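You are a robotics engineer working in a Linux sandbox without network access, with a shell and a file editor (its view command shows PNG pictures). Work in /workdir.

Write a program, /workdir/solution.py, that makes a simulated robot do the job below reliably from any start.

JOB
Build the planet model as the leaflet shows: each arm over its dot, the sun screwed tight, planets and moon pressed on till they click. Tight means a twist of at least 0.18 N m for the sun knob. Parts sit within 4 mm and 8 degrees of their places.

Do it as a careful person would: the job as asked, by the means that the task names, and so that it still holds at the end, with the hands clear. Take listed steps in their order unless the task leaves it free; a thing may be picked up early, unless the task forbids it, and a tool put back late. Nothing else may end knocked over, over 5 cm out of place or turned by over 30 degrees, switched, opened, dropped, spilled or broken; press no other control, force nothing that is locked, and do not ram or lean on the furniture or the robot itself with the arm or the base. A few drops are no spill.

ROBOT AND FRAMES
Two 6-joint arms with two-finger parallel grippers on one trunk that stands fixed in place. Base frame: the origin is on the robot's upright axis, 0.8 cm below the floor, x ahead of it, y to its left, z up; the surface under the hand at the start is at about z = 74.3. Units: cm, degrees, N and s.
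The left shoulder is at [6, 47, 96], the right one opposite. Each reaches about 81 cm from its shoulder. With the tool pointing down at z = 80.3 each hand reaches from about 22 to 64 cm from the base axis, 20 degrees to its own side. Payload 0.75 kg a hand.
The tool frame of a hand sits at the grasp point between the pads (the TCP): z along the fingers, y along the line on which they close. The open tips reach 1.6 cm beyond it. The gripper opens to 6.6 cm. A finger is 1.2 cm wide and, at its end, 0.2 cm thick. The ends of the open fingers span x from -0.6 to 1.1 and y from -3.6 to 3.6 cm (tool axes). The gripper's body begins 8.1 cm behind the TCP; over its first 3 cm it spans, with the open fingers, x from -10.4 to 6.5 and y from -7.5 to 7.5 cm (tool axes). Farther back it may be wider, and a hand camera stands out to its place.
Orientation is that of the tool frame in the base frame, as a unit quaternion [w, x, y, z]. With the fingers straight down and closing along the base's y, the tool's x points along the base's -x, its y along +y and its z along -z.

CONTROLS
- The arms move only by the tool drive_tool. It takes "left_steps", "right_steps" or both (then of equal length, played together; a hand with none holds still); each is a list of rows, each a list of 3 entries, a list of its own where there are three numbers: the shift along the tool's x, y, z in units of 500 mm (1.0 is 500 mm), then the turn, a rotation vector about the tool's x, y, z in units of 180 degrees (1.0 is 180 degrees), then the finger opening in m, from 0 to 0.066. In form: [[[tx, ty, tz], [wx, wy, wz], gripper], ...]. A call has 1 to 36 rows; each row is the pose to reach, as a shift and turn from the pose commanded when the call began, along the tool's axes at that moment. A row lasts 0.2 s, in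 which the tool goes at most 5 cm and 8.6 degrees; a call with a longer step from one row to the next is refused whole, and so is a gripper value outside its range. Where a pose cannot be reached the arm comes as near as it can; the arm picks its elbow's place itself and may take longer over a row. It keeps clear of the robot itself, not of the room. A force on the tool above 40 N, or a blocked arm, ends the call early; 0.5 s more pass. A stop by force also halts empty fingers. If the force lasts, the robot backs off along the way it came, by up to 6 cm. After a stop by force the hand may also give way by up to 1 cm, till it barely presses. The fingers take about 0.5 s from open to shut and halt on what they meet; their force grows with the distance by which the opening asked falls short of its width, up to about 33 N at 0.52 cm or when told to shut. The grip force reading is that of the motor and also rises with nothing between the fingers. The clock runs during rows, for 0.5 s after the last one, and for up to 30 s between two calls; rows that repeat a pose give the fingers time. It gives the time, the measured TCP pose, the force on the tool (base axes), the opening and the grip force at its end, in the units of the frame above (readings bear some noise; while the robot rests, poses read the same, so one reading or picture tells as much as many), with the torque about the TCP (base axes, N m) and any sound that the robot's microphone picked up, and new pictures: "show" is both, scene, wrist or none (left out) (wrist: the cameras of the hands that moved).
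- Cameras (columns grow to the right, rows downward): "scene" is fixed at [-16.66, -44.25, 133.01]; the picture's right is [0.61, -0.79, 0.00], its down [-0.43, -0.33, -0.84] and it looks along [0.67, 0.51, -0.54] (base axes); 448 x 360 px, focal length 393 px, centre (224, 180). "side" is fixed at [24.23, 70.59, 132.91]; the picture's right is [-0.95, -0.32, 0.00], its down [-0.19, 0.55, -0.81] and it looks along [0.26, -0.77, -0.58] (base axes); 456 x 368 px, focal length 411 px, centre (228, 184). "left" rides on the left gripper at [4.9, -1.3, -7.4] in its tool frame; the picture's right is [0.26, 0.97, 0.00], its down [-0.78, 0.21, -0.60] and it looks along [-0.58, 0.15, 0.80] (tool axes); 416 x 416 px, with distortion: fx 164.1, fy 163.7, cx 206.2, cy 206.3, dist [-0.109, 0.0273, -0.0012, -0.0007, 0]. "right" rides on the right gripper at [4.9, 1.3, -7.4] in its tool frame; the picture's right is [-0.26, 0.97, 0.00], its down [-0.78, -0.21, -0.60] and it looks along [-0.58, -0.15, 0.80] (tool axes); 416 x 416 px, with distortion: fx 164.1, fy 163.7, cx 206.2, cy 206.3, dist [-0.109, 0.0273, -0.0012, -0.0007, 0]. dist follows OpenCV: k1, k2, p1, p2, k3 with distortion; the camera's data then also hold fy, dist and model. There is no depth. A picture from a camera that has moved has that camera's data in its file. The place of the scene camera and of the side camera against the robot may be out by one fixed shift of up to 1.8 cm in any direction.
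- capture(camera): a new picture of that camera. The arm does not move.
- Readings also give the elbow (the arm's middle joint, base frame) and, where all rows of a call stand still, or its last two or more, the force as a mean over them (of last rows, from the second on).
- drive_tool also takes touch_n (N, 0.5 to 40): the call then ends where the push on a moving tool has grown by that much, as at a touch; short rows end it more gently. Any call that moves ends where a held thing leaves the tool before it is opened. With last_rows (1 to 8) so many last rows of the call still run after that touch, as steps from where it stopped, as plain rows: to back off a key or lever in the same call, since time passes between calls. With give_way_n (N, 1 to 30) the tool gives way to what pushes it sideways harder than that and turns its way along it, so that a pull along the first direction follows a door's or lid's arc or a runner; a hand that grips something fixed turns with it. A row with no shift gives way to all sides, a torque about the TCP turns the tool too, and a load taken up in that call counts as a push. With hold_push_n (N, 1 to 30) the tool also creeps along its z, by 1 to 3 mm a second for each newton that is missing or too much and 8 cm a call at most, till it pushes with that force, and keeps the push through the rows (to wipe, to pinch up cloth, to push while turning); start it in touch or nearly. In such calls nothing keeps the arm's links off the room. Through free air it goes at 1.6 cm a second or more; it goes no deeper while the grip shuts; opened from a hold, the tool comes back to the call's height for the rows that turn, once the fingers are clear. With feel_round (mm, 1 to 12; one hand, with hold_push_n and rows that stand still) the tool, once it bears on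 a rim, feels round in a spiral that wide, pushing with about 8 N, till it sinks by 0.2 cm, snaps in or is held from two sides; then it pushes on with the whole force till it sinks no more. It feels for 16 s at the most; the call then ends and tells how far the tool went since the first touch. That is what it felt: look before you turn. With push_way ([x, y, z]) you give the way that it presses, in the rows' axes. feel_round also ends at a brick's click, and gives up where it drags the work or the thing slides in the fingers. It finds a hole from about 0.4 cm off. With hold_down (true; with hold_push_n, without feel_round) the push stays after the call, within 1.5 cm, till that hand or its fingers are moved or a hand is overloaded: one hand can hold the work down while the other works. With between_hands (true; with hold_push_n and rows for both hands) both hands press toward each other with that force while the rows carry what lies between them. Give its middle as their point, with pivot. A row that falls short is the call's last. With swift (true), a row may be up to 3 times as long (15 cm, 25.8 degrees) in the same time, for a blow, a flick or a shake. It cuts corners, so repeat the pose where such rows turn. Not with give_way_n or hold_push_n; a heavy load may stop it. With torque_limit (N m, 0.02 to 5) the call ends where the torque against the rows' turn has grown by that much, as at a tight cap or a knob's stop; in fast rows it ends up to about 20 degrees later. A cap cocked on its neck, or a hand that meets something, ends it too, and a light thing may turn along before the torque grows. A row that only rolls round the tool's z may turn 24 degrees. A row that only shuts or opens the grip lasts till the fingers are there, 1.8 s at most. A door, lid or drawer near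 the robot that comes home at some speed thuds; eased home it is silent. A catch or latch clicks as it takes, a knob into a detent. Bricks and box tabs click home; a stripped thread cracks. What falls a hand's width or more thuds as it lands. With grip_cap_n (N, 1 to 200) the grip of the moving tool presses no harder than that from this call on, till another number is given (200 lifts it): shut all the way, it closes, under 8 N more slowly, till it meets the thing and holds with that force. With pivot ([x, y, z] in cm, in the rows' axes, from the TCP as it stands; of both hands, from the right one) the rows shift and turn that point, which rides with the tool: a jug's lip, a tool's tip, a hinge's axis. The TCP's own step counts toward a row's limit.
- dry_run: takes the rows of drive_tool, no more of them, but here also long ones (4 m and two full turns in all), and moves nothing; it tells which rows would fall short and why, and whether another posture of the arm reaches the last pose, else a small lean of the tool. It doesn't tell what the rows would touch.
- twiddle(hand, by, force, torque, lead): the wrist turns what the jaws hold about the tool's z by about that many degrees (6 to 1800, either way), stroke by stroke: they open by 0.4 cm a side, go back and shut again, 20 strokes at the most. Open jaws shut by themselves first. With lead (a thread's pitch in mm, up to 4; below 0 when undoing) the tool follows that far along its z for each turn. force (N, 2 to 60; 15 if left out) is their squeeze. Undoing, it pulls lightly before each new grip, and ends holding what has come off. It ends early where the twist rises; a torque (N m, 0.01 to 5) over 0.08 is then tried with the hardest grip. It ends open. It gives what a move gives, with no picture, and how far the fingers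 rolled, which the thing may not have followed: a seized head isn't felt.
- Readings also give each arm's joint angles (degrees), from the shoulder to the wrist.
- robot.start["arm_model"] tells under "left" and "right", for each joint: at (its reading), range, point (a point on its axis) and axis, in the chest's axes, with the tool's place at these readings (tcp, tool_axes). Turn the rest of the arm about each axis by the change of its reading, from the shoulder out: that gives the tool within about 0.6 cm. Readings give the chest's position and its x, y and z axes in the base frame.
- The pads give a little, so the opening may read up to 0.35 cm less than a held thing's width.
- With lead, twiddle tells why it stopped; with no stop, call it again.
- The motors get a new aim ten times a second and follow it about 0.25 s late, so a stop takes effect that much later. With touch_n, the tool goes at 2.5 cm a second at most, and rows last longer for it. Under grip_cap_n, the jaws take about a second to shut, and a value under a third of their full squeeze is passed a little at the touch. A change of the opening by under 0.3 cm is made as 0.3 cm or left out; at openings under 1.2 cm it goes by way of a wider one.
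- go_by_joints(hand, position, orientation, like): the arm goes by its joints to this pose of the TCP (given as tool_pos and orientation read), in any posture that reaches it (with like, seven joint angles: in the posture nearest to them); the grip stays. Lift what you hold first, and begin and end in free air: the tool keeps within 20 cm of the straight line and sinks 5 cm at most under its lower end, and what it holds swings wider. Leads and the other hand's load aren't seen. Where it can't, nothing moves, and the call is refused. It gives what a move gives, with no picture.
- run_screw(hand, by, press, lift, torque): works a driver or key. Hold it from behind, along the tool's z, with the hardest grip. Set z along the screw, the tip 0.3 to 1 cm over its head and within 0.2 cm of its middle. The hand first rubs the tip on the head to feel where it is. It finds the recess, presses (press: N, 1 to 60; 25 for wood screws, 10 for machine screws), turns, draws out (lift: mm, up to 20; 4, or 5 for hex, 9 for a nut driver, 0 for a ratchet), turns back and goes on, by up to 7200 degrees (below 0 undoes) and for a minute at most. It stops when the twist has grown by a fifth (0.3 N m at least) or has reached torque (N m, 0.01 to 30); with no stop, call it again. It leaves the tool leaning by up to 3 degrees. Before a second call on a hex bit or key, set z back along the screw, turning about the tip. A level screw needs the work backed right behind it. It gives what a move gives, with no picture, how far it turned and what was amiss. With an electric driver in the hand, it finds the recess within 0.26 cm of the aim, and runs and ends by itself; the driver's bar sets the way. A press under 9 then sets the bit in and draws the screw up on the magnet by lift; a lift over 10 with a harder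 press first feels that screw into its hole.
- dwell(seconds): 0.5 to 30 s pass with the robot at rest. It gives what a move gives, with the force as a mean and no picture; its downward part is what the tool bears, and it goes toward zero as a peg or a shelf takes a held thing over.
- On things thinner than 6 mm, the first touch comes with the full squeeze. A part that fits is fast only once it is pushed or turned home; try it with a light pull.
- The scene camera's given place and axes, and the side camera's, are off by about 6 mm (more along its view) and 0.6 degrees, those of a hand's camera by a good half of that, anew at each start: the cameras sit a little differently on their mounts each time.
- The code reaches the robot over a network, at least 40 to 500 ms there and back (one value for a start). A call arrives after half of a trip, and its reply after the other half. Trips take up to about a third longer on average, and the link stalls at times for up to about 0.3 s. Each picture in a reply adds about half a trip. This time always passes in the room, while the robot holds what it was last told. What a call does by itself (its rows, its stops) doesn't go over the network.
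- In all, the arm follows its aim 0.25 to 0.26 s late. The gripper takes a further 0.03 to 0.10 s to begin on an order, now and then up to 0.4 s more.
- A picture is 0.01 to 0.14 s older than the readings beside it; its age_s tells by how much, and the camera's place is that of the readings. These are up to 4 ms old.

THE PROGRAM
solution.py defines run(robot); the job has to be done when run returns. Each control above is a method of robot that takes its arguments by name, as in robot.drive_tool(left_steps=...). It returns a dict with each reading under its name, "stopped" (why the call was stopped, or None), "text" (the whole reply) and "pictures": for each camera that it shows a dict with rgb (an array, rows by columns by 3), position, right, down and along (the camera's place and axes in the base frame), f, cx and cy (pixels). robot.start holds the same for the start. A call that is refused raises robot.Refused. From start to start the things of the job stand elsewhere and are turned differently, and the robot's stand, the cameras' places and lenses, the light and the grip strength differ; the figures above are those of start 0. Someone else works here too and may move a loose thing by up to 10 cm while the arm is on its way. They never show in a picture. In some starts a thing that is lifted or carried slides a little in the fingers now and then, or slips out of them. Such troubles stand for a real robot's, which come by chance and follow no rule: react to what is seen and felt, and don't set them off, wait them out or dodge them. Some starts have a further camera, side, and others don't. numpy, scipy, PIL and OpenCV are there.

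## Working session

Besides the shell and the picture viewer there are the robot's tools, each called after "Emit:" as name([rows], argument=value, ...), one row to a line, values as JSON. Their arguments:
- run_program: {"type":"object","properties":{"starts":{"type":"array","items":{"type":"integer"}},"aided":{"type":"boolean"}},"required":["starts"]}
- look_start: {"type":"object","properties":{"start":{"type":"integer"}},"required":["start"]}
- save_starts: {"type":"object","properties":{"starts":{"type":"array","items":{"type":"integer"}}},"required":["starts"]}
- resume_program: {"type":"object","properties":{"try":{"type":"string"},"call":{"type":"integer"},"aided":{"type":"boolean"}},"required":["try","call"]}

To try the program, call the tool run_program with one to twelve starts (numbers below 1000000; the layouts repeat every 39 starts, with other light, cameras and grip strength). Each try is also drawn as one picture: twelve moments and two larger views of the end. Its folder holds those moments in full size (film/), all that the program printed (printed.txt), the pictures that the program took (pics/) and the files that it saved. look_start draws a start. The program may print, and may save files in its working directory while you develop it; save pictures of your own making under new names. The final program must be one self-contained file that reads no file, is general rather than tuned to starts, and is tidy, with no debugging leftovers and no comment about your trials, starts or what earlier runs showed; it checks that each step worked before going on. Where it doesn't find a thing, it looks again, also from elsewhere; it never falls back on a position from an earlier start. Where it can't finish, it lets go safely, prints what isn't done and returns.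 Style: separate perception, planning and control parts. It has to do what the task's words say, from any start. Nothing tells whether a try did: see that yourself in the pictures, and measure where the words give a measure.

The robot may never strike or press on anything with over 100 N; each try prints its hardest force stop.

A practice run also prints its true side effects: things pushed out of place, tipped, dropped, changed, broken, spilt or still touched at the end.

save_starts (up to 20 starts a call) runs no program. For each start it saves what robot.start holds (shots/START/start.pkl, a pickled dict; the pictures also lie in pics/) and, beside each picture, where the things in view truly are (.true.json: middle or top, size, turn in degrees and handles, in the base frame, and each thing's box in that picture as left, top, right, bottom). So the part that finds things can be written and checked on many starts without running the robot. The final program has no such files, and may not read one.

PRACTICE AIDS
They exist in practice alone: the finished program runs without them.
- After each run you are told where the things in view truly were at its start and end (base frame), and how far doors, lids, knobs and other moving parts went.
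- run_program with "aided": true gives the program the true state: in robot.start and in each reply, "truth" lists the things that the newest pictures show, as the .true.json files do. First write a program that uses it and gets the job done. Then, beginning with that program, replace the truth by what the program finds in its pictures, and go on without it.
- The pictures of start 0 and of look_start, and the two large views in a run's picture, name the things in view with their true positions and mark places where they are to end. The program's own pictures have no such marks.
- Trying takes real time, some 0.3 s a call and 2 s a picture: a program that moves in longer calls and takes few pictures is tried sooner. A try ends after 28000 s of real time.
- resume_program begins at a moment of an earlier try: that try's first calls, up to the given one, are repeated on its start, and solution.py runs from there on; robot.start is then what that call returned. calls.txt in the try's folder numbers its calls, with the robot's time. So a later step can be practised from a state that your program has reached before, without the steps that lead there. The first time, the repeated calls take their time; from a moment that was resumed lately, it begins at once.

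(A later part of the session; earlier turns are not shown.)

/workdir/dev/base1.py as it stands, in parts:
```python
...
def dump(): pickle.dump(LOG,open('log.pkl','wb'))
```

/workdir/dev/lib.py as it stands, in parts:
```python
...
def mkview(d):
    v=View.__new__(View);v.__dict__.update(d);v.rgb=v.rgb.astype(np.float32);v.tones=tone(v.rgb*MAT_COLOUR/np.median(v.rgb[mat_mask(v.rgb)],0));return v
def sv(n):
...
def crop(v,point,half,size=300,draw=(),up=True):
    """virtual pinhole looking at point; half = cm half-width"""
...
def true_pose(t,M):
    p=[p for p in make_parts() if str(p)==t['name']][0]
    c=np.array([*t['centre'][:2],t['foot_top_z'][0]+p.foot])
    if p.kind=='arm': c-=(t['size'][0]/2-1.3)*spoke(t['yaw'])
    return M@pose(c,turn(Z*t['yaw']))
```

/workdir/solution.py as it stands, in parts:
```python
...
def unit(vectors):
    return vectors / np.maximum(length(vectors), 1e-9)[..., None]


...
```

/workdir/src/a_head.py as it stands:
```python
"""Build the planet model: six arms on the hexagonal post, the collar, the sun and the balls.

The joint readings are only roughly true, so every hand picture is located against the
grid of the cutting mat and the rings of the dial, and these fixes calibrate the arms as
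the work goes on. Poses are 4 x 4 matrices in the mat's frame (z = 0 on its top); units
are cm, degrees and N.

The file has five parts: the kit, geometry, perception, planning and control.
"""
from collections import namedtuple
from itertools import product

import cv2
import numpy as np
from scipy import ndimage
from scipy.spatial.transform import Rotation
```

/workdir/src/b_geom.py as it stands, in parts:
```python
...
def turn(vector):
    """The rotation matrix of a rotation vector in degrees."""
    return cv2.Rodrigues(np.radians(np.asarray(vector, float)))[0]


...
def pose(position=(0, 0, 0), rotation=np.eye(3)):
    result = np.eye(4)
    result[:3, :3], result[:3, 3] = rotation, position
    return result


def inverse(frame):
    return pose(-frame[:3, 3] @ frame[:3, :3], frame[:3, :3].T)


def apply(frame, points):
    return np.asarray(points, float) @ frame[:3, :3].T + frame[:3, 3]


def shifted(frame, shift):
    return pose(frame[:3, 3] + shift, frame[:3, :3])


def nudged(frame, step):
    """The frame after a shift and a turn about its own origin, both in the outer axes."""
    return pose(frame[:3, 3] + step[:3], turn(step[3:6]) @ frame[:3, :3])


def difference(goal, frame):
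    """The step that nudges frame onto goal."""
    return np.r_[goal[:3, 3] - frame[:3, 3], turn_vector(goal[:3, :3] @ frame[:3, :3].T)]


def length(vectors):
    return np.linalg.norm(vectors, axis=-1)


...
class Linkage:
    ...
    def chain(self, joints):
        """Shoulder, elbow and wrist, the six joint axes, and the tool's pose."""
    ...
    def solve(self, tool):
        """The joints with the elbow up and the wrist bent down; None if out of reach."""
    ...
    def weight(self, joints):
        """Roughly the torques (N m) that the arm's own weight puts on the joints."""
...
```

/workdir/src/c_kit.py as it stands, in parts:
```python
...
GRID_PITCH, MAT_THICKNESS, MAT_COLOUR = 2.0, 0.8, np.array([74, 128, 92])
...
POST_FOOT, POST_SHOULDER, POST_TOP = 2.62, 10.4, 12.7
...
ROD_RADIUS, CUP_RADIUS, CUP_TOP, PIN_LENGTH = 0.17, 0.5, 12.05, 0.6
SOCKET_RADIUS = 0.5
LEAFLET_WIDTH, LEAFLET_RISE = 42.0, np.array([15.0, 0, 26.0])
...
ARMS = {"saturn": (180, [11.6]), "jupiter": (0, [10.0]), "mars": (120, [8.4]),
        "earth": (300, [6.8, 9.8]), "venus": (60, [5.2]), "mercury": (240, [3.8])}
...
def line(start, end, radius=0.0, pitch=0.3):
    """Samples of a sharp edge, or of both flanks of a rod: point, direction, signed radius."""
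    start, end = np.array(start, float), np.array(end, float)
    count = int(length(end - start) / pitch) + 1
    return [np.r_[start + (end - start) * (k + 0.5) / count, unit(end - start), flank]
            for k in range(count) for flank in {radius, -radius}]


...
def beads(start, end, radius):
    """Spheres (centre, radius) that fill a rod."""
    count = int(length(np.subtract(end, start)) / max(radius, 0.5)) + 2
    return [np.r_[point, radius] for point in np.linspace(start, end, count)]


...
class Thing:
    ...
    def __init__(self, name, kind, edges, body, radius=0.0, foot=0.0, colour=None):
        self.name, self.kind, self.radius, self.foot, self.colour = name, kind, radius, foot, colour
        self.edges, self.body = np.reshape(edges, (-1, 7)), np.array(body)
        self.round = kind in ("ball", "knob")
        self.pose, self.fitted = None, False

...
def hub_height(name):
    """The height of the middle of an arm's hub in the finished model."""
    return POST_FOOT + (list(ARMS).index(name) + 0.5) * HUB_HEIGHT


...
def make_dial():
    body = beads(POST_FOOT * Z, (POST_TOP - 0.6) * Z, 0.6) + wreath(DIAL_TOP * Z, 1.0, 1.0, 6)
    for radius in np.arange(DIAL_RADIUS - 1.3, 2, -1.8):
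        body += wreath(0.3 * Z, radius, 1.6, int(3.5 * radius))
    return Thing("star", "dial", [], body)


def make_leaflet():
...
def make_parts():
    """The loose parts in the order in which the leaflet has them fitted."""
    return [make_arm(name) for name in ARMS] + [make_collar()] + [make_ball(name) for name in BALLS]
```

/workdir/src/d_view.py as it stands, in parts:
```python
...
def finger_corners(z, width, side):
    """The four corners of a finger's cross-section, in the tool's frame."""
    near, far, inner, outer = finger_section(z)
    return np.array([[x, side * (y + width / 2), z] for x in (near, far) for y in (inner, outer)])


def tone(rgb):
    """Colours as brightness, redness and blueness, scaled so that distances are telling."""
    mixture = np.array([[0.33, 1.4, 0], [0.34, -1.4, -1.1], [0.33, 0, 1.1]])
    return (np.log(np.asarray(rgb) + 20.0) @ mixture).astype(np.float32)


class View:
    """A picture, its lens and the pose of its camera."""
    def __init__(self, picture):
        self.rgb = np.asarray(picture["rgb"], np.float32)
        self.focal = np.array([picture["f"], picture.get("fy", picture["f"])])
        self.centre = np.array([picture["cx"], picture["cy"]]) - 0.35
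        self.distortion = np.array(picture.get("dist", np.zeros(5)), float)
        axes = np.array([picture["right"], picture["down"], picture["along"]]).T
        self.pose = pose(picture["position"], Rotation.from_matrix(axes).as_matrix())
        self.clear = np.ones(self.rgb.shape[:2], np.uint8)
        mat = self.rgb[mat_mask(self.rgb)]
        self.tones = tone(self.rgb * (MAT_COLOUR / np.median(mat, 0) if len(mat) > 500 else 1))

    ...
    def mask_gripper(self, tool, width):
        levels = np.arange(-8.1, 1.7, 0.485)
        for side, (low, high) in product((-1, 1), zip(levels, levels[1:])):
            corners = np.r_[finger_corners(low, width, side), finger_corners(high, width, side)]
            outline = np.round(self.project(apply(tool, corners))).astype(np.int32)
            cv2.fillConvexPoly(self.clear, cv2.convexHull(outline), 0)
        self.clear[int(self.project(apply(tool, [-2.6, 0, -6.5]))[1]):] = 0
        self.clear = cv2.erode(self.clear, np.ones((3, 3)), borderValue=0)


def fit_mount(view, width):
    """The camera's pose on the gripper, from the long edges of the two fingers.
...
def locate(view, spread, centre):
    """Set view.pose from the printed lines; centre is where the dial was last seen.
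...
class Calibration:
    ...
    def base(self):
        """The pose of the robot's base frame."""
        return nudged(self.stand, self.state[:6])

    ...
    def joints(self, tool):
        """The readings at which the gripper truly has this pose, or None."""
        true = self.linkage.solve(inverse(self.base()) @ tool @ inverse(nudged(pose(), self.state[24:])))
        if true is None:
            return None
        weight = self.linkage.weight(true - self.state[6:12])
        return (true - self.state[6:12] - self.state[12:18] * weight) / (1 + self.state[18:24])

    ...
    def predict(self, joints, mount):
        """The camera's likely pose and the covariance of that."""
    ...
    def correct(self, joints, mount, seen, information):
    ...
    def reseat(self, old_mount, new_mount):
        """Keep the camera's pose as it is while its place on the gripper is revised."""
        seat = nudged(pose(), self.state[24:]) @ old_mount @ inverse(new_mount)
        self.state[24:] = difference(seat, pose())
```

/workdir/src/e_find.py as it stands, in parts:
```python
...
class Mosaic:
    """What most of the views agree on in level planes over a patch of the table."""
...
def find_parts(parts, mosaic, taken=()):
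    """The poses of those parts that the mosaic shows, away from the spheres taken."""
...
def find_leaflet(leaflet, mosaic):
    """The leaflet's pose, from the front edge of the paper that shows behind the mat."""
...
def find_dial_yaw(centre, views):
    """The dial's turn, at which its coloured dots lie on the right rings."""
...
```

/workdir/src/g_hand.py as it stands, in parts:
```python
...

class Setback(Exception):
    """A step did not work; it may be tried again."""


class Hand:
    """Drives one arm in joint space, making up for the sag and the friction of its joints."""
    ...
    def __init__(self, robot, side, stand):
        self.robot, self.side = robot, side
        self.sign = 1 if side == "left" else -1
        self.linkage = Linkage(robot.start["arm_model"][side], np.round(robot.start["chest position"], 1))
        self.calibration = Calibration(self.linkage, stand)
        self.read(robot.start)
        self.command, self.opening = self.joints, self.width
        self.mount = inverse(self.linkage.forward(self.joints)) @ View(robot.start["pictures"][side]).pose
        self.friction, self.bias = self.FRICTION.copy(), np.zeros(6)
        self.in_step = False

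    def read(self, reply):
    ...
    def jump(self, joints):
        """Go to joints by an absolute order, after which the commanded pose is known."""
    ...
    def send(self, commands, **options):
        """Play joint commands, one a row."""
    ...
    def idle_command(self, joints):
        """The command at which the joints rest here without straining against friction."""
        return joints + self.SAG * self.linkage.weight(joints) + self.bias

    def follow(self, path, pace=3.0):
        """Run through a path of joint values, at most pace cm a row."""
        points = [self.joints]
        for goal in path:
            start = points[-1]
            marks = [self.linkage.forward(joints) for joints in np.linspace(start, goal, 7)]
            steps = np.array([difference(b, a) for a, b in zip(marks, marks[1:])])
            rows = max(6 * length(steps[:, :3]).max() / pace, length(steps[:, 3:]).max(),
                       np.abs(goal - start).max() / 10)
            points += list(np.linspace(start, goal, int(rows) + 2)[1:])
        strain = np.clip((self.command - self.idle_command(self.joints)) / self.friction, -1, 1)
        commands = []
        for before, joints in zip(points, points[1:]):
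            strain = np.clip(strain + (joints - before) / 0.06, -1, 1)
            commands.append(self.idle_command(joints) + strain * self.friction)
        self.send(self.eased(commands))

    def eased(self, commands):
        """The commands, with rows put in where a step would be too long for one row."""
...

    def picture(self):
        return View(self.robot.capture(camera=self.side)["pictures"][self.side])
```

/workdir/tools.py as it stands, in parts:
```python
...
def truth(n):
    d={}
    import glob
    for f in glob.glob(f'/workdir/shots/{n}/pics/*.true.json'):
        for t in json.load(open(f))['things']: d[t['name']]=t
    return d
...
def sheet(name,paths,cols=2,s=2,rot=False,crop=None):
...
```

```bash
cd /workdir && cat >> src/e_find.py <<'EOF'


def find_mat(mosaic):
    """The mat's least and greatest corner."""
    green = length(mosaic.layer(0.0)[..., 1:] - tone(MAT_COLOUR)[1:]) < 0.35
    rows, columns = (np.flatnonzero(green.sum(axis) * mosaic.STEP > 8)[[0, -1]] for axis in (1, 0))
    return mosaic.points[rows, columns] - [Z * MAT_THICKNESS, Z * 0]


def find_clutter(mosaic, mat, known):
    """Spheres over the pegs and rests on the mat, apart from the spheres known."""
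    layer = mosaic.layer(0.4) - tone(MAT_COLOUR)
    inside = ((mosaic.points > mat[0] + 1) & (mosaic.points < mat[1] - 1))[..., :2].all(-1)
    points = mosaic.points[(layer[..., 1] > 0.4) & (layer[..., 0] > 0.1) & (layer[..., 0] < 3) & inside]
    low = known[known[:, 2] < 3]
    apart = (length(points[:, None, :2] - low[:, :2]) - low[:, 3]).min(1) > 0.2
    return np.c_[points[apart] + 0.25 * Z, np.full(apart.sum(), 0.25)]
EOF
cat > src/f_plan.py <<'EOF'


# ======================================================================================
# Planning
# ======================================================================================

PAD_MIDDLE = 0.37
GRIPPER_BODY = np.array([[[-2.7, -7.5, -9.8], [2.7, 7.5, -8.1]],
                         [[-3.5, -4.5, -21.0], [3.5, 4.5, -9.8]],
                         [[-11.2, -2.3, -14.0], [-6.0, 2.3, -9.5]],
                         [[-7.0, -2.3, -16.0], [-3.5, 2.3, -10.5]]])


def aim(heading, lean):
    """The tool's rotation with the fingers leaning toward a bearing, the camera on top."""
    return turn(Z * heading) @ turn(Y * (180 - lean)) @ turn(Z * 180)


def spun(frame, angle):
    """The frame turned about its own z."""
    return pose(frame[:3, 3], frame[:3, :3] @ turn(Z * angle))


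def box_gaps(points, boxes):
    """The distances of points from boxes (least and greatest corner)."""
    return length(np.maximum(np.maximum(boxes[:, 0] - points[:, None], points[:, None] - boxes[:, 1]), 0))


@lru_cache
def gripper_shape(width):
    """Boxes that hold the gripper, and points on its outermost edges."""
    levels = [-8.1, -5.2, -4, -3, -2, -1.2, -0.5, 0.1, 0.6, 1.0, 1.3, 1.6]
    sections = np.array([[finger_corners(z, width, side) for z in levels] for side in (-1, 1)])
    slabs = np.concatenate([sections[:, 1:], sections[:, :-1]], 2).reshape(-1, 8, 3)
    corners = [corner for box in GRIPPER_BODY for corner in product(*box.T)]
    return np.r_[GRIPPER_BODY, np.stack([slabs.min(1), slabs.max(1)], 1)], np.r_[corners, sections.reshape(-1, 3)]


class Scene:
    """What is known of the table."""

    def __init__(self):
        self.parts, self.dial, self.leaflet = make_parts(), make_dial(), make_leaflet()
        self.mat = np.array([[-100, -100, -MAT_THICKNESS], [100, 100, 0]])
        self.clutter = np.zeros((0, 4))

    def obstacles(self, without=None):
        things = [thing for thing in self.parts + [self.dial, self.leaflet]
                  if thing.pose is not None and thing is not without]
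        return np.concatenate([thing.spheres() for thing in things] + [self.clutter])

    def headroom(self, points):
        """How far points are from the mat and the table."""
        return np.minimum(box_gaps(points, self.mat[None])[:, 0], points[:, 2] + MAT_THICKNESS)

    def move_dial(self, frame):
        """Take note of the dial's new pose; what is fitted goes with it."""
        for part in self.parts:
            if part.fitted:
                part.pose = frame @ inverse(self.dial.pose) @ part.pose
        self.dial.pose = frame

    def arm_of(self, ball):
        return self.parts[list(ARMS).index("earth" if ball.name == "moon" else ball.name)]

    def seat(self, part):
        """The part's pose in the finished model."""
        if part.kind == "arm":
            return spun(shifted(self.dial.pose, Z * hub_height(part.name)), ARMS[part.name][0])
        if part.kind == "ball":
            arm = self.arm_of(part)
            return arm.pose @ pose([ARMS[arm.name][1][part.name == "moon"], 0,
                                    CUP_TOP - hub_height(arm.name) + part.foot])
        return shifted(self.dial.pose, Z * (POST_SHOULDER + COLLAR_HEIGHT * part.round + part.foot))


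Move = namedtuple("Move", "cost hand grasp source target")


class Planner:
    """Chooses hands, grasps and ways. A grasp is the tool's pose in the part's frame."""

    def __init__(self, scene, hands):
        self.scene, self.hands = scene, hands
        self.random = np.random.default_rng(0)

    def surroundings(self, hand, without=None):
        """Spheres over all that a hand must avoid: things, the robot's beam and its other arm."""
        spheres = beads([7, -56, 86], [7, 56, 86], 8.0) + [[6, side * 47, 94, 10] for side in (-1, 1)]
        for other in self.hands:
            if other is not hand:
                pivots, _, tool = other.linkage.chain(other.joints)
                spheres += beads(pivots[2], pivots[3], 7.0) + beads(pivots[3], tool[:3, 3], 11.0)
        spheres = np.array(spheres)
        return np.r_[np.c_[apply(hand.calibration.base(), spheres[:, :3]), spheres[:, 3]],
                     self.scene.obstacles(without)]

    def clearance(self, hand, tool, width, spheres):
        """The gripper's least distance from the spheres; nearness to the table counts less."""
        boxes, corners = gripper_shape(round(width, 1))
        room = 6 * self.scene.headroom(apply(tool, corners)).min()
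        local = apply(inverse(tool), spheres[:, :3])
        near = box_gaps(local, np.array([[boxes[:, 0].min(0), boxes[:, 1].max(0)]]))[:, 0] < spheres[:, 3] + 3
        camera = length(local[near] - apply(hand.mount, -Z)) - 1.5
        gaps = np.minimum(box_gaps(local[near], boxes).min(1), camera) - spheres[near, 3]
        return gaps.min(initial=min(room, 3))

    def load_clearance(self, load, spheres):
        near = spheres[length(spheres[:, :3] - load[0, :3]) < spheres[:, 3] + 20]
        return (cdist(load[:, :3], near[:, :3]) - load[:, 3:] - near[:, 3]).min(initial=3)

    @staticmethod
    def strain(hand, joints):
        """The cost of a posture; infinite near a joint's limit, a straight elbow or wrist."""
        if joints is None:
            return np.inf
        low, high = hand.linkage.limits.T
        margins = np.minimum(joints - np.maximum(low, [-110, -90, 20, -125, 6, -180]),
                             np.minimum(high, [110, 90, 160, 125, 180, 180]) - joints)
        return np.inf if margins.min() < 2 else np.square(3 / margins).sum()

    def station_cost(self, hand, part, frame, grasp, spheres, rise):
        """The cost of going straight down to a part at frame and up again, empty or laden."""
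        tool, cost, room = frame @ grasp, 0.0, 3.0
        for height in (0, rise):
            cost += self.strain(hand, hand.calibration.joints(shifted(tool, Z * height)))
            if cost == np.inf:
                return cost
        spheres = np.r_[spheres, part.spheres(frame)[length(part.body[:, :3]) > 1.3]]
        for height in [0, 0.6] + list(np.arange(1.5, rise + 1, 1.5)):
            room = min(room, self.clearance(hand, shifted(tool, Z * height), part.span + 1.2, spheres))
            if room < 0.15:
                return np.inf
        return cost + 0.6 / room

    @staticmethod
    def rise(part, frame):
        """How far a part has to go straight up to be free of the model or of its neighbours."""
        return max(POST_TOP + part.foot + 2 - frame[2, 3], 4) if frame[2, 3] > POST_FOOT else 6

    @staticmethod
    def grasps(part, leans=(18, 25, 30, 35, 40)):
        """Level grasps of an upright part, with their costs."""
        for heading, lean in product((30, 150, 210, 330) if part.kind == "arm" else (0,), leans):
            rotation = aim(heading, lean)
            tip_drop = -(finger_corners(1.6, 0, 1)[0] - [PAD_MIDDLE, 0, part.depth]) @ rotation[2]
            pad = Z * max(tip_drop + 0.18 - part.foot, 0)
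            yield ((lean - 32) / 14) ** 2, pose(pad - rotation @ [PAD_MIDDLE, 0, part.depth], rotation)

    @staticmethod
    def variants(part, frame):
        """The poses that are the same as this one for a part that is round about its z."""
        return [frame] if part.kind == "arm" else [spun(frame, angle) for angle in range(0, 360, 15)]

    def stations(self, hand, part, frames, grasp, spheres):
        costs = [self.station_cost(hand, part, frame, grasp, spheres, self.rise(part, frame)) for frame in frames]
        return [(cost, frame, hand.calibration.joints(frame @ grasp))
                for cost, frame in zip(costs, frames) if cost < np.inf]

    def holds(self, part, frame):
        """For each hand and grasp that can get at the part there: cost, hand, grasp, stations."""
        result = []
        for hand in self.hands:
            spheres = self.surroundings(hand, part)
            for cost, grasp in self.grasps(part):
                stations = self.stations(hand, part, self.variants(part, frame), grasp, spheres)
                result += [(cost, hand, grasp, stations)] * bool(stations)
        return result

    def link(self, part, holds, frame):
        """The cheapest move from one of the holds to frame, or None."""
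        moves = []
        for cost, hand, grasp, stations in holds:
            ends = self.stations(hand, part, self.variants(part, frame), grasp, self.surroundings(hand, part))
            moves += [Move(cost + a + b + np.square((p - q) / 250).sum(), hand, grasp, source, target)
                      for (a, source, p), (b, target, q) in product(stations, ends)]
        return min(moves, key=lambda move: move.cost, default=None)

    def route(self, hand, goal):
        """Joint waypoints that take a hand, with what it holds, to goal through free air."""
        spheres = self.surroundings(hand, hand.load)

        def room(joints):
            tool = hand.calibration.tool(joints)
            gap = min(self.clearance(hand, tool, hand.width, spheres), tool[2, 3] - 2)
            if hand.load is None:
                return gap
            load = hand.load.spheres(tool @ hand.hold)
            return min(gap, self.load_clearance(load, spheres), (load[:, 2] - load[:, 3]).min())

        def free(start, end, margin):
            travel = np.abs(end - start) @ [1.1, 1.1, 0.8, 0.35, 0.35, 0.22]
            return all(room(joints) >= margin for joints in np.linspace(start, end, int(travel / 1.5) + 2))

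        def raised(joints, height):
            higher = hand.calibration.joints(shifted(hand.calibration.tool(joints), Z * height))
            return joints if self.strain(hand, higher) == np.inf or abs(higher[5] - joints[5]) > 90 else higher

        margin = min(1.8, 0.8 * room(hand.joints), 0.8 * room(goal))
        for first, second in sorted(product((0, 5, 10, 16), repeat=2), key=sum):
            path = [hand.joints, raised(hand.joints, first), raised(goal, second), goal]
            if all(free(*leg, margin) for leg in zip(path, path[1:])):
                return path[1:]
        for _ in range(150):
            first, second = self.random.uniform(0, 16, 2)
            via = hand.home + self.random.normal(0, [15, 8, 8, 10, 15, 0])
            via[0] += self.random.uniform() * ((hand.joints[0] + goal[0]) / 2 - via[0])
            path = [hand.joints, raised(hand.joints, first), np.r_[via[:5], hand.joints[5]],
                    np.r_[via[:5], goal[5]], raised(goal, second), goal]
            if all(free(*leg, margin) for leg in zip(path, path[1:])):
                return path[1:]
        raise Setback(f"no free way for the {hand.side} hand")
EOF
python3 - <<'EOF'
s=open('src/a_head.py').read()
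s=s.replace("from itertools","from functools import lru_cache\nfrom itertools").replace("from scipy.spatial.transform","from scipy.spatial.distance import cdist\nfrom scipy.spatial.transform")
s+='''

class Setback(Exception):
    """A step did not work; it may be tried again."""
'''
open('src/a_head.py','w').write(s)
s=open('src/c_kit.py').read()
s=s.replace("SOCKET_RADIUS = 0.5","SOCKET_RADIUS, COLLAR_HEIGHT, RING_RADIUS = 0.5, 1.2, 2.2")
s=s.replace('''        self.pose, self.fitted''','''        self.span = 2 * (RING_RADIUS if str(self) == "saturn ball" else radius)
        self.depth = 0.9
        self.pose, self.fitted''')
open('src/c_kit.py','w').write(s)
s=open('src/g_hand.py').read()
s=s.replace('''class Setback(Exception):
    """A step did not work; it may be tried again."""


''','')
s=s.replace('''        self.friction, self.bias = self.FRICTION.copy(), np.zeros(6)
        self.in_step = False
''','''        self.slack = np.array([-self.FRICTION, self.FRICTION])
        self.home = self.linkage.solve(pose([34, self.sign * 42, 106], aim(180, 0)))
        self.in_step, self.load, self.hold = False, None, None
''')
s=s.replace("        return joints + self.SAG * self.linkage.weight(joints) + self.bias","        return joints + self.SAG * self.linkage.weight(joints) + self.slack.mean(0)")
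s=s.replace('''    def follow(self, path, pace=3.0):
        """Run through a path of joint values, at most pace cm a row."""''','''    def follow(self, path, pace=3.0, learn=0.7):
        """Run through a path of joint values, at most pace cm a row.

        In free air, learn is the share of the final miss that is put down to friction.
        """''')
s=s.replace('''        strain = np.clip((self.command - self.idle_command(self.joints)) / self.friction, -1, 1)''','''        friction = np.maximum(self.slack[1] - self.slack[0], 0.02) / 2
        strain = np.clip((self.command - self.idle_command(self.joints)) / friction, -1, 1)''')
s=s.replace('''strain * self.friction)
        self.send(self.eased(commands))
''','''strain * friction)
        self.send(self.eased(commands))
        self.slack += learn * np.clip(points[-1] - self.joints, -1, 1) * [0.6 - 0.4 * strain, 0.6 + 0.4 * strain]

    def glide(self, tool, pace=1.0, learn=0.7):
        """Take the gripper to a pose on a straight line."""
        start = self.tool
        step = difference(tool, start)
        shares = np.linspace(0, 1, int(max(length(step[:3]) / pace, length(step[3:]) / 4)) + 2)[1:]
        path = [self.calibration.joints(nudged(start, share * step)) for share in shares]
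        if any(joints is None for joints in path) or np.abs(np.diff([self.joints] + path, axis=0)).max() > 60:
            raise Setback(f"the {self.side} hand cannot go straight there")
        self.follow(path, 1.2 * pace, learn)

    def settle(self, tool, tolerance=0.04, tries=8):
        """Glide to a pose through free air, and correct what friction leaves over."""
        for _ in range(tries):
            miss = difference(tool, self.tool)
            if length(miss * [1, 1, 0.4, 0.04, 0.04, 0.04]) < tolerance:
                break
            self.glide(tool)
''')
open('src/g_hand.py','w').write(s)
EOF
cat >> dev/lib.py <<'EOF'
def true_world(n):
    T=truth(n);st=load(n);d=T['star dial']
    class R: start=st
    M=pose([-50,0,-d['foot_top_z'][0]]);H=[Hand(R,s,M) for s in('left','right')]
    for h in H: h.joints=h.home
    sc=Scene();sc.dial.pose=M@pose([*d['centre'][:2],d['foot_top_z'][0]],turn(Z*d['yaw']));sc.mat[1,2]=-.8
    for p in sc.parts:
        if str(p) in T: p.pose=true_pose(T[str(p)],M)
    return sc,H,Planner(sc,H)
EOF
cat > dev/u9.py <<'EOF'
from lib import *
for n in map(int,sys.argv[1:]):
    sc,H,pl=true_world(n);txt='%2d'%n;t0=time.time()
    for p in sc.parts:
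        seat=sc.seat(p)
        if p.pose is None: txt+=' ?'
        else:
            hs=pl.holds(p,p.pose);m=pl.link(p,hs,seat)
            if m: txt+=' %s%.0f:%.1f'%(m.hand.side[0],np.degrees(np.arccos(-m.grasp[2,2])),m.cost)
            else: txt+=' [%s>%s]'%(''.join(sorted({h[1].side[0] for h in hs})),''.join(sorted({h[1].side[0] for h in pl.holds(p,seat)})))
        p.pose=seat;p.fitted=True
    print(txt,'%.0fs'%(time.time()-t0))
EOF
cd dev; (python3 u9.py $(seq 0 19) > ../tmp/o1 2>&1 &  python3 u9.py $(seq 20 38) >../tmp/o2 2>&1; wait); cat ../tmp/o1 ../tmp/o2
```

```text
 0 l35:2.9 r25:2.4 l30:2.2 r18:3.9 l30:2.1 r18:2.7 l40:2.2 r30:0.7 r30:1.0 l30:1.5 l35:1.3 r30:1.9 r30:1.3 l30:2.2 r30:0.8 2s
 1 l35:2.8 [r>l] l25:2.7 l18:4.0 l18:3.5 [>] l30:1.4 l30:0.7 l30:2.1 [r>l] l30:1.1 r35:1.5 r35:1.1 l30:2.2 r35:1.0 1s
 2 [l>lr] r25:2.6 [l>r] r18:3.1 l35:2.4 [r>] r30:1.4 r30:0.8 r35:1.5 r30:1.5 l40:1.6 r30:1.5 r30:1.0 l30:2.2 r30:0.8 2s
 3 l35:3.4 [r>l] l40:4.3 [r>] [>l] [>] l30:1.4 l35:0.8 [l>r] r35:2.4 l35:1.3 r30:1.2 r30:1.3 l30:2.2 r40:1.5 1s
 4 l35:3.9 l35:2.8 l30:2.3 [r>l] l18:3.0 [>] l35:2.2 l30:0.8 r35:1.3 [r>l] l30:1.0 r30:1.7 r30:0.9 l30:2.2 r30:0.8 2s
 5 l35:3.2 [r>lr] l30:2.3 [lr>l] [>l] [r>] l35:1.4 l30:0.8 l30:1.4 r35:2.3 l30:1.1 r30:1.3 r30:1.2 l30:2.2 r30:0.8 2s
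 6 [l>lr] [lr>lr] [l>r] r18:3.1 l30:2.6 [r>] l35:1.9 r30:0.8 r35:1.2 r30:1.3 l35:1.4 r30:1.2 r30:1.0 l30:2.2 [>r] 1s
 7 l35:3.0 r25:3.0 l30:2.3 [lr>l] l30:2.1 [>] l30:1.7 r35:1.0 l30:1.4 r40:3.4 l30:1.1 r30:1.5 r30:1.0 l30:2.1 r30:0.8 1s
 8 [l>r] r25:2.6 [l>r] r18:3.1 [>r] r18:2.6 l35:1.5 r30:0.8 r30:1.1 r30:1.1 l35:1.2 r30:1.2 r30:1.3 l30:2.2 r30:0.8 2s
 9 l35:2.9 l30:1.7 l30:1.9 [r>l] l25:2.3 [r>] l30:1.3 l30:0.8 l30:1.6 [r>l] l30:1.1 r30:1.4 r30:0.9 l30:2.1 r30:0.8 2s
10 l35:2.7 r35:2.5 l25:2.6 [r>l] l40:7.2 [r>l] l30:1.4 l30:0.8 l30:1.2 r30:1.2 l30:1.0 r35:1.3 l35:1.3 l30:2.2 [r>l] 1s
11 l35:2.8 [r>l] l30:1.9 [lr>l] l25:2.5 [r>] l30:1.4 l30:0.8 l30:1.8 [r>l] l30:1.1 r30:1.6 r30:1.0 l30:2.2 r30:0.8 2s
12 l25:4.0 r25:2.7 l30:2.0 [>l] l30:2.2 [r>] l30:1.3 l30:0.7 l30:1.5 r35:2.2 l30:1.1 r30:1.2 r30:1.0 l30:2.1 r30:0.9 1s
13 l18:3.8 r25:3.1 [l>lr] r18:4.8 l25:3.7 r25:4.3 l35:1.9 r30:0.8 l35:2.8 r35:1.6 l35:1.2 r30:1.2 r30:1.7 l30:2.2 r30:0.8 1s
14 l18:4.2 r18:3.1 l30:2.4 r18:3.3 l30:2.3 [r>] l35:1.4 l35:0.8 l30:1.5 l30:1.2 l30:1.2 r30:1.2 [>lr] l30:2.2 r30:0.8 2s
15 [l>lr] r30:2.2 [l>] r30:2.7 [l>] [>] l30:1.7 r35:0.9 l35:1.1 [lr>] l35:1.1 [r>l] [r>l] [l>r] [r>l] 1s
16 l18:4.5 [r>lr] l35:2.5 [r>] [>l] [>] [>lr] l35:0.9 l35:2.1 r30:2.0 l35:1.2 r30:1.2 r30:1.0 l30:2.2 r30:0.8 1s
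17 l35:2.8 l18:3.3 l30:2.3 l30:3.7 [>l] [r>] l30:1.5 l30:0.8 l30:1.4 [r>l] l30:1.0 r30:1.3 l30:1.2 l30:2.1 r30:0.9 2s
18 l35:2.9 [r>l] l30:1.9 [r>l] l25:5.4 [r>] l35:1.4 r35:1.2 l30:1.4 [r>l] l30:1.0 [>lr] r30:1.0 l30:2.1 r35:0.9 1s
19 l35:2.7 l30:2.1 l30:2.3 l30:4.1 l30:2.1 [r>] l30:1.4 l30:0.9 l30:1.4 [r>l] l30:1.0 r30:1.2 r30:1.0 l30:2.1 r30:0.9 2s
20 l18:4.3 r25:3.2 l35:2.5 [r>] [>l] [r>] l30:1.3 l30:0.8 l35:2.8 l30:1.4 l35:1.2 r30:1.2 r30:1.0 l30:2.2 r30:0.8 2s
21 [l>lr] r18:2.9 [l>r] r18:3.2 [l>lr] [r>] l40:2.0 r30:0.8 [l>r] r30:1.7 [l>r] r30:1.2 r30:1.0 l30:2.2 r30:0.8 1s
22 l25:3.2 [lr>l] l25:2.7 [r>l] l30:2.1 [r>] l35:2.0 l30:0.8 l30:1.7 [r>l] l30:1.1 r30:1.2 r30:1.0 l30:2.1 r30:0.8 2s
23 [l>lr] r25:2.4 l35:2.7 r18:3.3 [>lr] [r>r] l30:2.1 r30:0.7 r25:1.5 r30:1.2 l35:1.2 r30:1.2 r30:0.9 l30:2.2 r30:0.8 2s
24 l35:3.0 r25:2.7 l30:2.0 r30:4.2 l25:2.6 r25:4.6 l30:1.8 r35:0.8 r30:1.0 [r>l] l35:1.4 r35:1.7 r30:4.0 l35:2.4 r30:0.8 1s
25 l18:4.0 l35:4.2 l30:2.3 [r>l] l30:2.0 [r>] l30:1.4 r40:2.0 l25:1.9 [r>l] l30:1.1 r30:1.2 r40:3.4 l30:2.1 r35:1.1 1s
26 l18:4.1 r25:3.9 l30:2.4 [r>l] l25:2.4 [r>] [>lr] l30:0.8 l30:2.7 l30:1.4 l30:1.1 r30:1.2 r30:1.0 l30:2.2 r30:0.8 2s
27 l18:4.1 [l>lr] l30:2.5 [r>l] l25:3.2 [>] l30:1.3 r35:1.1 l30:1.6 [r>l] l35:1.1 r35:1.4 r30:1.0 l30:2.2 r30:0.9 1s
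28 [l>lr] r25:3.2 [l>r] [r>] l35:3.1 [r>] l35:1.7 r35:0.9 [l>r] l40:1.8 l40:2.0 r30:1.4 r30:1.0 l30:2.2 r30:0.9 1s
29 l35:3.3 r18:3.0 l30:2.4 r18:3.9 l25:2.7 [r>] l30:1.3 l30:0.7 l30:1.4 r30:1.7 l30:1.3 r25:1.9 r30:1.2 l30:2.1 r30:0.8 2s
30 l35:2.9 r18:3.6 l30:2.3 l18:3.5 l25:3.4 [r>] l30:1.4 r30:0.9 l30:1.4 [>lr] l30:1.1 r30:1.3 r30:1.1 l30:2.1 r30:0.8 2s
31 l35:2.8 r25:3.3 l30:2.0 r30:4.3 l25:2.5 [>r] l35:1.6 r35:0.8 r30:1.0 [r>l] l40:1.7 l30:1.2 r35:3.7 l40:3.4 r30:0.9 1s
32 l18:4.2 l40:4.3 l30:2.4 [r>l] [>l] [r>] l35:1.6 l30:0.8 l40:5.7 [r>l] l35:1.3 r30:1.2 r30:1.0 l30:2.2 r30:0.9 1s
33 [l>lr] r25:2.4 l35:2.9 r18:3.3 [l>lr] r18:2.9 l35:1.4 r30:0.7 r30:1.1 r30:1.5 l35:1.2 r30:1.3 r30:1.0 l30:2.2 r30:0.8 2s
34 [l>lr] r18:3.2 l30:2.5 r18:3.3 l30:2.1 [r>] l35:1.4 l30:0.9 l30:1.6 r35:1.8 l30:1.3 r30:1.2 r30:0.9 l30:2.2 r30:0.8 2s
35 l18:6.0 [r>lr] l30:1.9 [r>l] l25:2.4 [>] l30:1.5 l30:0.8 l30:1.7 [r>l] l30:1.1 r30:2.1 r30:1.0 l30:2.2 r30:1.2 1s
36 l35:2.9 [r>l] l30:2.3 l30:4.3 l30:2.6 [>] l30:1.4 l30:0.7 l25:1.6 [r>l] l30:1.0 [>lr] r30:1.4 l30:2.1 r30:0.9 1s
37 l35:2.9 l35:5.3 l30:2.4 [r>l] l25:2.6 [r>] l30:1.4 l30:0.7 l30:1.4 r40:3.3 l30:1.0 r30:2.6 r30:1.0 l30:2.2 r30:0.9 1s
38 l35:3.7 r25:2.4 r30:2.1 r18:3.1 l40:2.8 [r>r] l35:1.5 r30:0.7 [l>r] r30:1.6 l35:1.3 r30:1.2 r30:1.0 l30:2.2 r30:0.8 2s
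```

```bash
cd /workdir && python3 - <<'EOF'
s=open('src/f_plan.py').read()
s=s.replace('''    def route(self, hand, goal):''','''    def viewpoints(self, hand, point, distance, leans=(-25, -10, 10, 30, 45)):
        """Free postures from which the hand's camera sees a point: cost, joints, sight line."""
        spheres, result = self.surroundings(hand), []
        for heading, lean in product(range(0, 360, 20), leans):
            rotation = aim(heading, lean)
            sight = rotation @ unit(np.array([-0.2, 0.07 * hand.sign, 1]))
            tool = pose(point - distance * sight - rotation @ hand.mount[:3, 3], rotation)
            joints = hand.calibration.joints(tool)
            cost = self.strain(hand, joints)
            if cost < np.inf and self.clearance(hand, tool, hand.width, spheres) > 1.2 and tool[2, 3] > 3:
                result.append((cost, joints, sight))
        return result

    def route(self, hand, goal):''')
open('src/f_plan.py','w').write(s)
s=open('src/d_view.py').read()
s=s.replace('''        self.clear = cv2.erode(self.clear, np.ones((3, 3)), borderValue=0)
''','''        self.clear = cv2.erode(self.clear, np.ones((3, 3)), borderValue=0)
''')
open('src/d_view.py','w').write(s)
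EOF
cat > src/h_watch.py <<'EOF'


# ======================================================================================
# Control: looking round
# ======================================================================================

class Surveyor:
    """Takes the hands' cameras about and keeps the scene up to date."""

    # Places of the left hand from the dial's middle, with heading and lean; the right mirrors them.
    TOUR = [((-10, 6, 20), 100, -10), ((-6, 12, 24), 180, 0), ((0, 18, 19), 70, -10), ((-10, 20, 18), 225, 0),
            ((-8, 24, 20), 180, 0), ((-4, 26, 20), 135, 0), ((0, 30, 19), 90, 0), ((3, 30, 18), 270, 0)]

    def __init__(self, robot):
        self.robot, self.scene = robot, Scene()
        self.hands = [Hand(robot, side, pose([-50, 0, -74.3])) for side in ("left", "right")]
        self.planner = Planner(self.scene, self.hands)

    def look(self, hand):
        """A new picture; where it shows enough printed lines, they calibrate the arm."""
        view, dial = hand.picture(), self.scene.dial
        view.pose, spread = hand.calibration.predict(hand.joints, hand.mount)
        fix = locate(view, spread, None if dial.pose is None else dial.pose[:2, 3])
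        view.located = fix is not None
        if view.located:
            hand.calibration.correct(hand.joints, hand.mount, view.pose, fix.information)
            if fix.centre is not None:
                rotation = np.eye(3) if dial.pose is None else dial.pose[:3, :3]
                self.scene.move_dial(pose(np.r_[fix.centre, 0], rotation))
        view.mask_gripper(view.pose @ inverse(hand.mount), hand.width)
        return view

    def tour(self, hand):
        """Pictures of the hand's half of the table, from above all that stands on it."""
        views = []
        for place, heading, lean in self.TOUR:
            middle = np.zeros(3) if self.scene.dial.pose is None else self.scene.dial.pose[:3, 3]
            tool = pose(middle + np.multiply(place, [1, hand.sign, 1]), aim(heading * hand.sign, lean))
            while (joints := hand.calibration.joints(tool)) is None or joints[2] < 30:
                tool = shifted(tool, [-1, hand.sign, 0])
            hand.follow([joints])
            views.append(self.look(hand))
        hand.follow([hand.home])
        return views

    def survey(self):
        """Calibrate both hands and find the dial, the leaflet, the mat and the parts."""
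        scene, views = self.scene, []
        for hand in self.hands:
            hand.jump(hand.home)
        for hand in self.hands:
            seen = self.tour(hand)
            mean = View(dict(self.robot.start["pictures"][hand.side], rgb=np.mean([v.rgb for v in seen], 0)))
            mean.pose = hand.mount
            hand.remount(fit_mount(mean, hand.width))
            for view in seen:
                view.mask_gripper(view.pose @ inverse(hand.mount), hand.width)
            views += [view for view in seen if view.located]
        if scene.dial.pose is None:
            raise Setback("the dial was not found")
        centre = scene.dial.pose[:2, 3]
        scene.move_dial(pose(np.r_[centre, 0], turn(Z * find_dial_yaw(centre, views))))
        mosaic = Mosaic(views, centre + [-30, -44], centre + [36, 44])
        scene.leaflet.pose, scene.mat = find_leaflet(scene.leaflet, mosaic), find_mat(mosaic)
        for part, frame in find_parts(scene.parts, mosaic, scene.obstacles()).items():
            part.pose = frame
        scene.clutter = find_clutter(mosaic, scene.mat, scene.obstacles())

    def travel(self, hand, joints):
        """Take a hand to joints through free air, after the other one has made room."""
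        for other in self.hands:
            if other is not hand and other.load is None and np.abs(other.joints - other.home)[:3].max() > 5:
                other.follow(self.planner.route(other, np.r_[other.home[:5], other.joints[5]]))
        hand.follow(self.planner.route(hand, joints))
EOF
python3 - <<'EOF'
s=open('/workdir/src/g_hand.py').read()
s=s.replace('''    def picture(self):''','''    def remount(self, mount):
        self.calibration.reseat(self.mount, mount)
        self.mount = mount

    def picture(self):''')
open('/workdir/src/g_hand.py','w').write(s)
s=open('/workdir/src/d_view.py').read()
s=s.replace('''        levels = np.arange(-8.1, 1.7, 0.485)
''','''        levels, self.clear = np.arange(-8.1, 1.7, 0.485), np.ones_like(self.clear)
''').replace('''        self.clear = np.ones(self.rgb.shape[:2], np.uint8)
''','''        self.clear, self.located = np.ones(self.rgb.shape[:2], np.uint8), False
''')
open('/workdir/src/d_view.py','w').write(s)
EOF
cat > dev/rec.py <<'EOF'

# ---- development recorder ----
import pickle as _pk, time as _time, traceback as _tb, sys as _sys
np.set_printoptions(precision=2, suppress=True, linewidth=170)
_VIEWS=[]
class _Rec:
    def __init__(s, robot): s._r = robot; s.start = robot.start; s.Refused = robot.Refused; s.log = [('start', {}, robot.start)]; s.truth={}
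    def __getattr__(s, name):
        if name.startswith('__'): raise AttributeError(name)
        def f(**k):
            try: r = getattr(s._r, name)(**k)
            except s.Refused as e: s.log.append((name, k, str(e))); raise
            if r.get('truth') and name=='capture':
                T=r['truth'];T=T.get('things',T) if isinstance(T,dict) else T
                for t in T: s.truth[t['name']]=t
            s.log.append((name, k, r)); return r
        return f
_look=Surveyor.look
def _look2(s,hand):
    v=_look(s,hand);v.index=len(_VIEWS)
    _VIEWS.append(dict({k:x for k,x in v.__dict__.items() if k!='tones'},rgb=v.rgb.astype(np.uint8),side=hand.side,mount=hand.mount,width=hand.width,hold=hand.hold,load=str(hand.load),call=len(REC.log)-1,
        poses={str(t):t.pose for t in s.scene.parts+[s.scene.dial,s.scene.leaflet]},truth=dict(REC.truth),by=_sys._getframe(1).f_code.co_name,base=hand.calibration.base()))
    return v
Surveyor.look=_look2
def TR(p):
    t=REC.truth.get(str(p));return t and (t['centre'],t['yaw'],t['tilt'],t['foot_top_z'])
_run = run
def run(robot):
    global REC
    REC = _Rec(robot); t = _time.time()
    try: _run(REC)
    except Exception: _tb.print_exc(file=_sys.stdout); print('CRASH')
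    finally:
        _pk.dump(REC.log, open('log.pkl', 'wb')); _pk.dump(_VIEWS, open('views.pkl', 'wb')); print('real', round(_time.time() - t), 'cpu', round(_time.process_time()), 'views', len(_VIEWS)); print(' ' * 2600)
EOF
cat > dev/x_close.py <<'EOF'

def run(robot):
    S=Surveyor(robot);S.survey();sc=S.scene;P={str(p):p for p in sc.parts}
    L,R=S.hands
    jobs=[(L,'mars arm',[0,0,0.3]),(L,'mars arm',[8.4,0,6.2]),(L,'saturn arm',[11.6,0,8.8]),(L,'venus arm',[5.2,0,3.5]),(L,'spacer collar',[0,0,0]),(L,'saturn ball',[0,0,0]),(L,'venus ball',[0,0,0]),(L,'mars ball',[0,0,0]),(L,'dial',[0,0,11.5]),
          (R,'dial',[0,0,11.5]),(R,'earth arm',[8,0,4.5]),(R,'mercury arm',[2,0,1]),(R,'sun knob',[0,0,0]),(R,'jupiter ball',[0,0,0]),(R,'earth ball',[0,0,0]),(R,'moon ball',[0,0,0]),(R,'mercury ball',[0,0,0])]
    for h,n,off in jobs:
        c=apply(sc.dial.pose if n=='dial' else P[n].pose,off);done=[]
        for leans in ((-60,-50),(-45,-30),(10,30)):
            for d in (7,9,11,13,15,18):
                V=S.planner.viewpoints(h,c,d,leans)
                if V: break
            if not V: continue
            cost,q,s=min(V,key=lambda v:v[0]+np.abs(v[1]-h.joints).sum()/300+sum(2*(v[2][:2]@o[:2]) for o in done));done.append(s)
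            try: S.travel(h,q)
            except Setback as e: print(e);continue
            e0=difference(h.calibration.tool(q),h.tool)[:3]
            E=[e0]
            if len(done)==3:
                for k in range(5): h.glide(h.calibration.tool(q));E.append(difference(h.calibration.tool(q),h.tool)[:3])
            v=S.look(h);print(v.index,n,d,v.located,*E)
EOF
cat > mk.sh <<'EOF'
cd /workdir; cat src/*.py $1 dev/rec.py > solution.py; python3 -m py_compile solution.py
EOF
sh mk.sh dev/x_close.py
```

```text
(no output)
```

Emit:
run_program(starts=[10], aided=true)

```text
start 10: the program ran to its end; ended at 518 s after 227 calls; force stops 0; side effects: none; picture: runs/009_start10/film.png
truly, at the start (base frame, cm): star dial middle [51.4, 5.3, 80.3], turned 2.0 degrees; saturn arm middle [36.3, 28.8, 78.9], turned -96.0 degrees; jupiter arm middle [31.0, -18.6, 78.3], turned -96.0 degrees; mars arm middle [42.4, 29.2, 77.7], turned -96.0 degrees; earth arm middle [39.3, -25.8, 76.7], turned 170.0 degrees; venus arm middle [48.3, 28.7, 76.4], turned -96.0 degrees; mercury arm middle [51.2, -14.2, 75.7], turned 145.0 degrees; spacer collar middle [53.6, 24.5, 74.6], turned -120.0 degrees; saturn ball middle [56.1, 31.7, 75.4], turned -20.0 degrees; jupiter ball middle [55.2, -22.3, 75.7], turned 176.0 degrees; mars ball middle [45.6, 38.1, 75.0], turned -176.0 degrees; earth ball middle [35.6, -15.3, 75.2], turned 55.0 degrees; moon ball middle [59.6, -30.0, 74.8], turned -112.0 degrees; venus ball middle [40.7, 37.8, 75.1], turned -110.0 degrees; mercury ball middle [44.9, -13.3, 74.9], turned 32.0 degrees; sun knob middle [29.9, 1.3, 76.1], turned 89.0 degrees
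truly, at the end (base frame, cm): star dial middle [51.4, 5.3, 80.3], turned 2.0 degrees; saturn arm middle [36.3, 28.8, 78.9], turned -96.0 degrees; jupiter arm middle [31.0, -18.6, 78.3], turned -96.0 degrees; mars arm middle [42.4, 29.2, 77.7], turned -96.0 degrees; earth arm middle [39.3, -25.8, 76.7], turned 170.0 degrees; venus arm middle [48.3, 28.7, 76.4], turned -96.0 degrees; mercury arm middle [51.2, -14.2, 75.7], turned 145.0 degrees; spacer collar middle [53.6, 24.5, 74.6], turned -120.0 degrees; saturn ball middle [56.1, 31.7, 75.4], turned -20.0 degrees; jupiter ball middle [55.2, -22.3, 75.7], turned 176.0 degrees; mars ball middle [45.6, 38.1, 75.0], turned -176.0 degrees; earth ball middle [35.6, -15.3, 75.2], turned 55.0 degrees; moon ball middle [59.6, -30.0, 74.8], turned -112.0 degrees; venus ball middle [40.7, 37.8, 75.1], turned -110.0 degrees; mercury ball middle [44.9, -13.3, 74.9], turned 32.0 degrees; sun knob middle [29.9, 1.3, 76.1], turned 89.0 degrees
```

```bash
cd /workdir/dev && cat >> lib.py <<'EOF'
def views(r):
    return [mkview(d) for d in pickle.load(open(sorted(glob.glob(f'/workdir/runs/{r}/views.pkl' if 'start' in r else f'/workdir/runs/{r}*/views.pkl'))[0],'rb'))]
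def label(im,t): cv2.putText(im,str(t),(3,13),0,0.45,(255,255,255),1);return im
EOF
sed -i 's/v.tones=tone(v.rgb\*MAT_COLOUR\/np.median(v.rgb\[mat_mask(v.rgb)\],0))/m=v.rgb[mat_mask(v.rgb)];v.tones=tone(v.rgb*(MAT_COLOUR\/np.median(m,0) if len(m)>500 else 1))/' lib.py
grep -v '^\s*$' ../runs/009_start10/printed.txt | awk 'length>60 || /real/ || /False/' | cut -c1-170; cat > u10.py <<'EOF'
from lib import *
V=views('009')[16:];ims=[]
D={int(l.split()[0]):l for l in open('../runs/009_start10/printed.txt') if l[0].isdigit()}
import re
for v in V:
    d=int(re.findall(r' (\d+) (?:True|False)',D[v.index])[0]);tool=v.pose@inverse(v.mount)
    c=v.position+d*tool[:3,:3]@unit(np.array([-.2,.07*(1 if v.side=='left' else -1),1]))
    if unit(v.position-c)[2]<.9: ims.append(label(crop(v,c,2.6,215),v.index))
sheet('a',ims,7,1)
EOF
python3 u10.py
```

```text
16 mars arm 7 False [-0.3   0.02 -0.01]
17 mars arm 9 False [ 0.14 -0.03  0.1 ]
18 mars arm 11 True [0.37 0.05 0.12] [0.44 0.05 0.28] [ 0.01 -0.1   0.01] [-0.13  0.11 -0.17] [-0.13  0.04  0.02] [-0.01 -0.03  0.08]
21 mars arm 7 True [ 0.1  -0.04 -0.14] [ 0.1  -0.09  0.12] [-0.02  0.08 -0.1 ] [-0.03  0.03  0.06] [ 0.03 -0.07  0.14] [-0.1  -0.04 -0.04]
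24 saturn arm 7 True [-0.14  0.08 -0.17] [0.15 0.02 0.17] [ 0.02 -0.04 -0.08] [ 0.06 -0.05  0.13] [-0.03 -0.07  0.05] [-0.   -0.03 -0.  ]
27 venus arm 9 True [ 0.02 -0.06 -0.  ] [0.04 0.01 0.13] [-0.    0.06  0.08] [ 0.02 -0.06  0.06] [ 0.   -0.06 -0.05] [-0.05 -0.15 -0.03]
30 spacer collar 11 True [ 0.13 -0.09  0.13] [-0.2   0.07 -0.08] [-0.03  0.    0.06] [0.23 0.11 0.13] [ 0.04 -0.05  0.01] [-0.08  0.1  -0.06]
33 saturn ball 11 True [-0.05  0.09  0.09] [-0.03  0.11  0.06] [0.01 0.07 0.02] [-0.14 -0.05 -0.18] [-0.16 -0.07 -0.18] [0.15 0.02 0.1 ]
34 venus ball 7 False [-0.06  0.01 -0.07]
36 venus ball 11 True [ 0.14 -0.    0.24] [ 0.1  -0.01  0.05] [-0.1   0.07 -0.09] [-0.1  -0.04  0.13] [ 0.09 -0.02 -0.03] [-0.01 -0.03 -0.04]
38 mars ball 7 False [ 0.36 -0.21  0.06]
39 mars ball 11 True [-0.04  0.08  0.  ] [-0.02  0.11  0.02] [0.01 0.   0.04] [ 0.09 -0.02  0.02] [ 0.03 -0.01 -0.01] [-0.12  0.02 -0.03]
42 dial 7 True [-0.   -0.02  0.13] [ 0.03 -0.06  0.12] [-0.17 -0.02 -0.03] [ 0.2   0.04 -0.06] [-0.07  0.08  0.01] [0.15 0.02 0.3 ]
43 earth arm 7 False [-0.16  0.03 -0.01]
44 earth arm 7 False [0.28 0.04 0.2 ]
45 earth arm 9 False [0.17 0.2  0.25] [0.08 0.1  0.03] [ 0.   -0.   -0.05] [0.06 0.   0.03] [ 0.01 -0.09 -0.09] [-0.18 -0.02 -0.07]
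46 mercury arm 7 False [-0.08 -0.13 -0.04]
47 mercury arm 7 False [ 0.06 -0.01 -0.1 ]
48 mercury arm 11 True [-0.23  0.21 -0.42] [-0.11  0.06 -0.09] [0.03 0.04 0.23] [-0.27 -0.13 -0.22] [-0.05 -0.08 -0.01] [0.06 0.15 0.14]
51 sun knob 11 True [ 0.04 -0.09 -0.15] [0.   0.13 0.19] [-0.01  0.03 -0.06] [-0.07 -0.03 -0.09] [-0.02 -0.05 -0.1 ] [-0.02 -0.03  0.01]
52 jupiter ball 7 False [0.22 0.22 0.14]
53 jupiter ball 7 False [-0.02 -0.03  0.12]
54 jupiter ball 11 True [ 0.04  0.02 -0.01] [0.36 0.07 0.44] [ 0.1   0.04 -0.1 ] [-0.04  0.03 -0.01] [-0.03  0.03  0.11] [-0.02  0.01  0.01]
55 earth ball 7 False [-0.06  0.1   0.18]
57 earth ball 11 True [ 0.14 -0.09  0.19] [0.   0.09 0.06] [-0.05 -0.04 -0.17] [-0.07 -0.09  0.03] [-0.09  0.08 -0.12] [-0.09  0.04  0.09]
58 moon ball 7 False [ 0.04  0.01 -0.29]
59 moon ball 7 False [0.01 0.05 0.01]
60 moon ball 11 True [-0.15 -0.06  0.15] [0.14 0.03 0.32] [-0.05 -0.14 -0.14] [-0.14  0.07 -0.16] [-0.03  0.07 -0.13] [0.15 0.02 0.2 ]
61 mercury ball 7 False [ 0.25 -0.16  0.28]
62 mercury ball 7 False [-0.26 -0.01 -0.41]
63 mercury ball 11 True [-0.22  0.31  0.12] [0.13 0.14 0.21] [0.11 0.13 0.1 ] [ 0.08 -0.04 -0.01] [-0.07 -0.19 -0.17] [ 0.01 -0.03 -0.07]
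real 446 cpu 26 views 64
```

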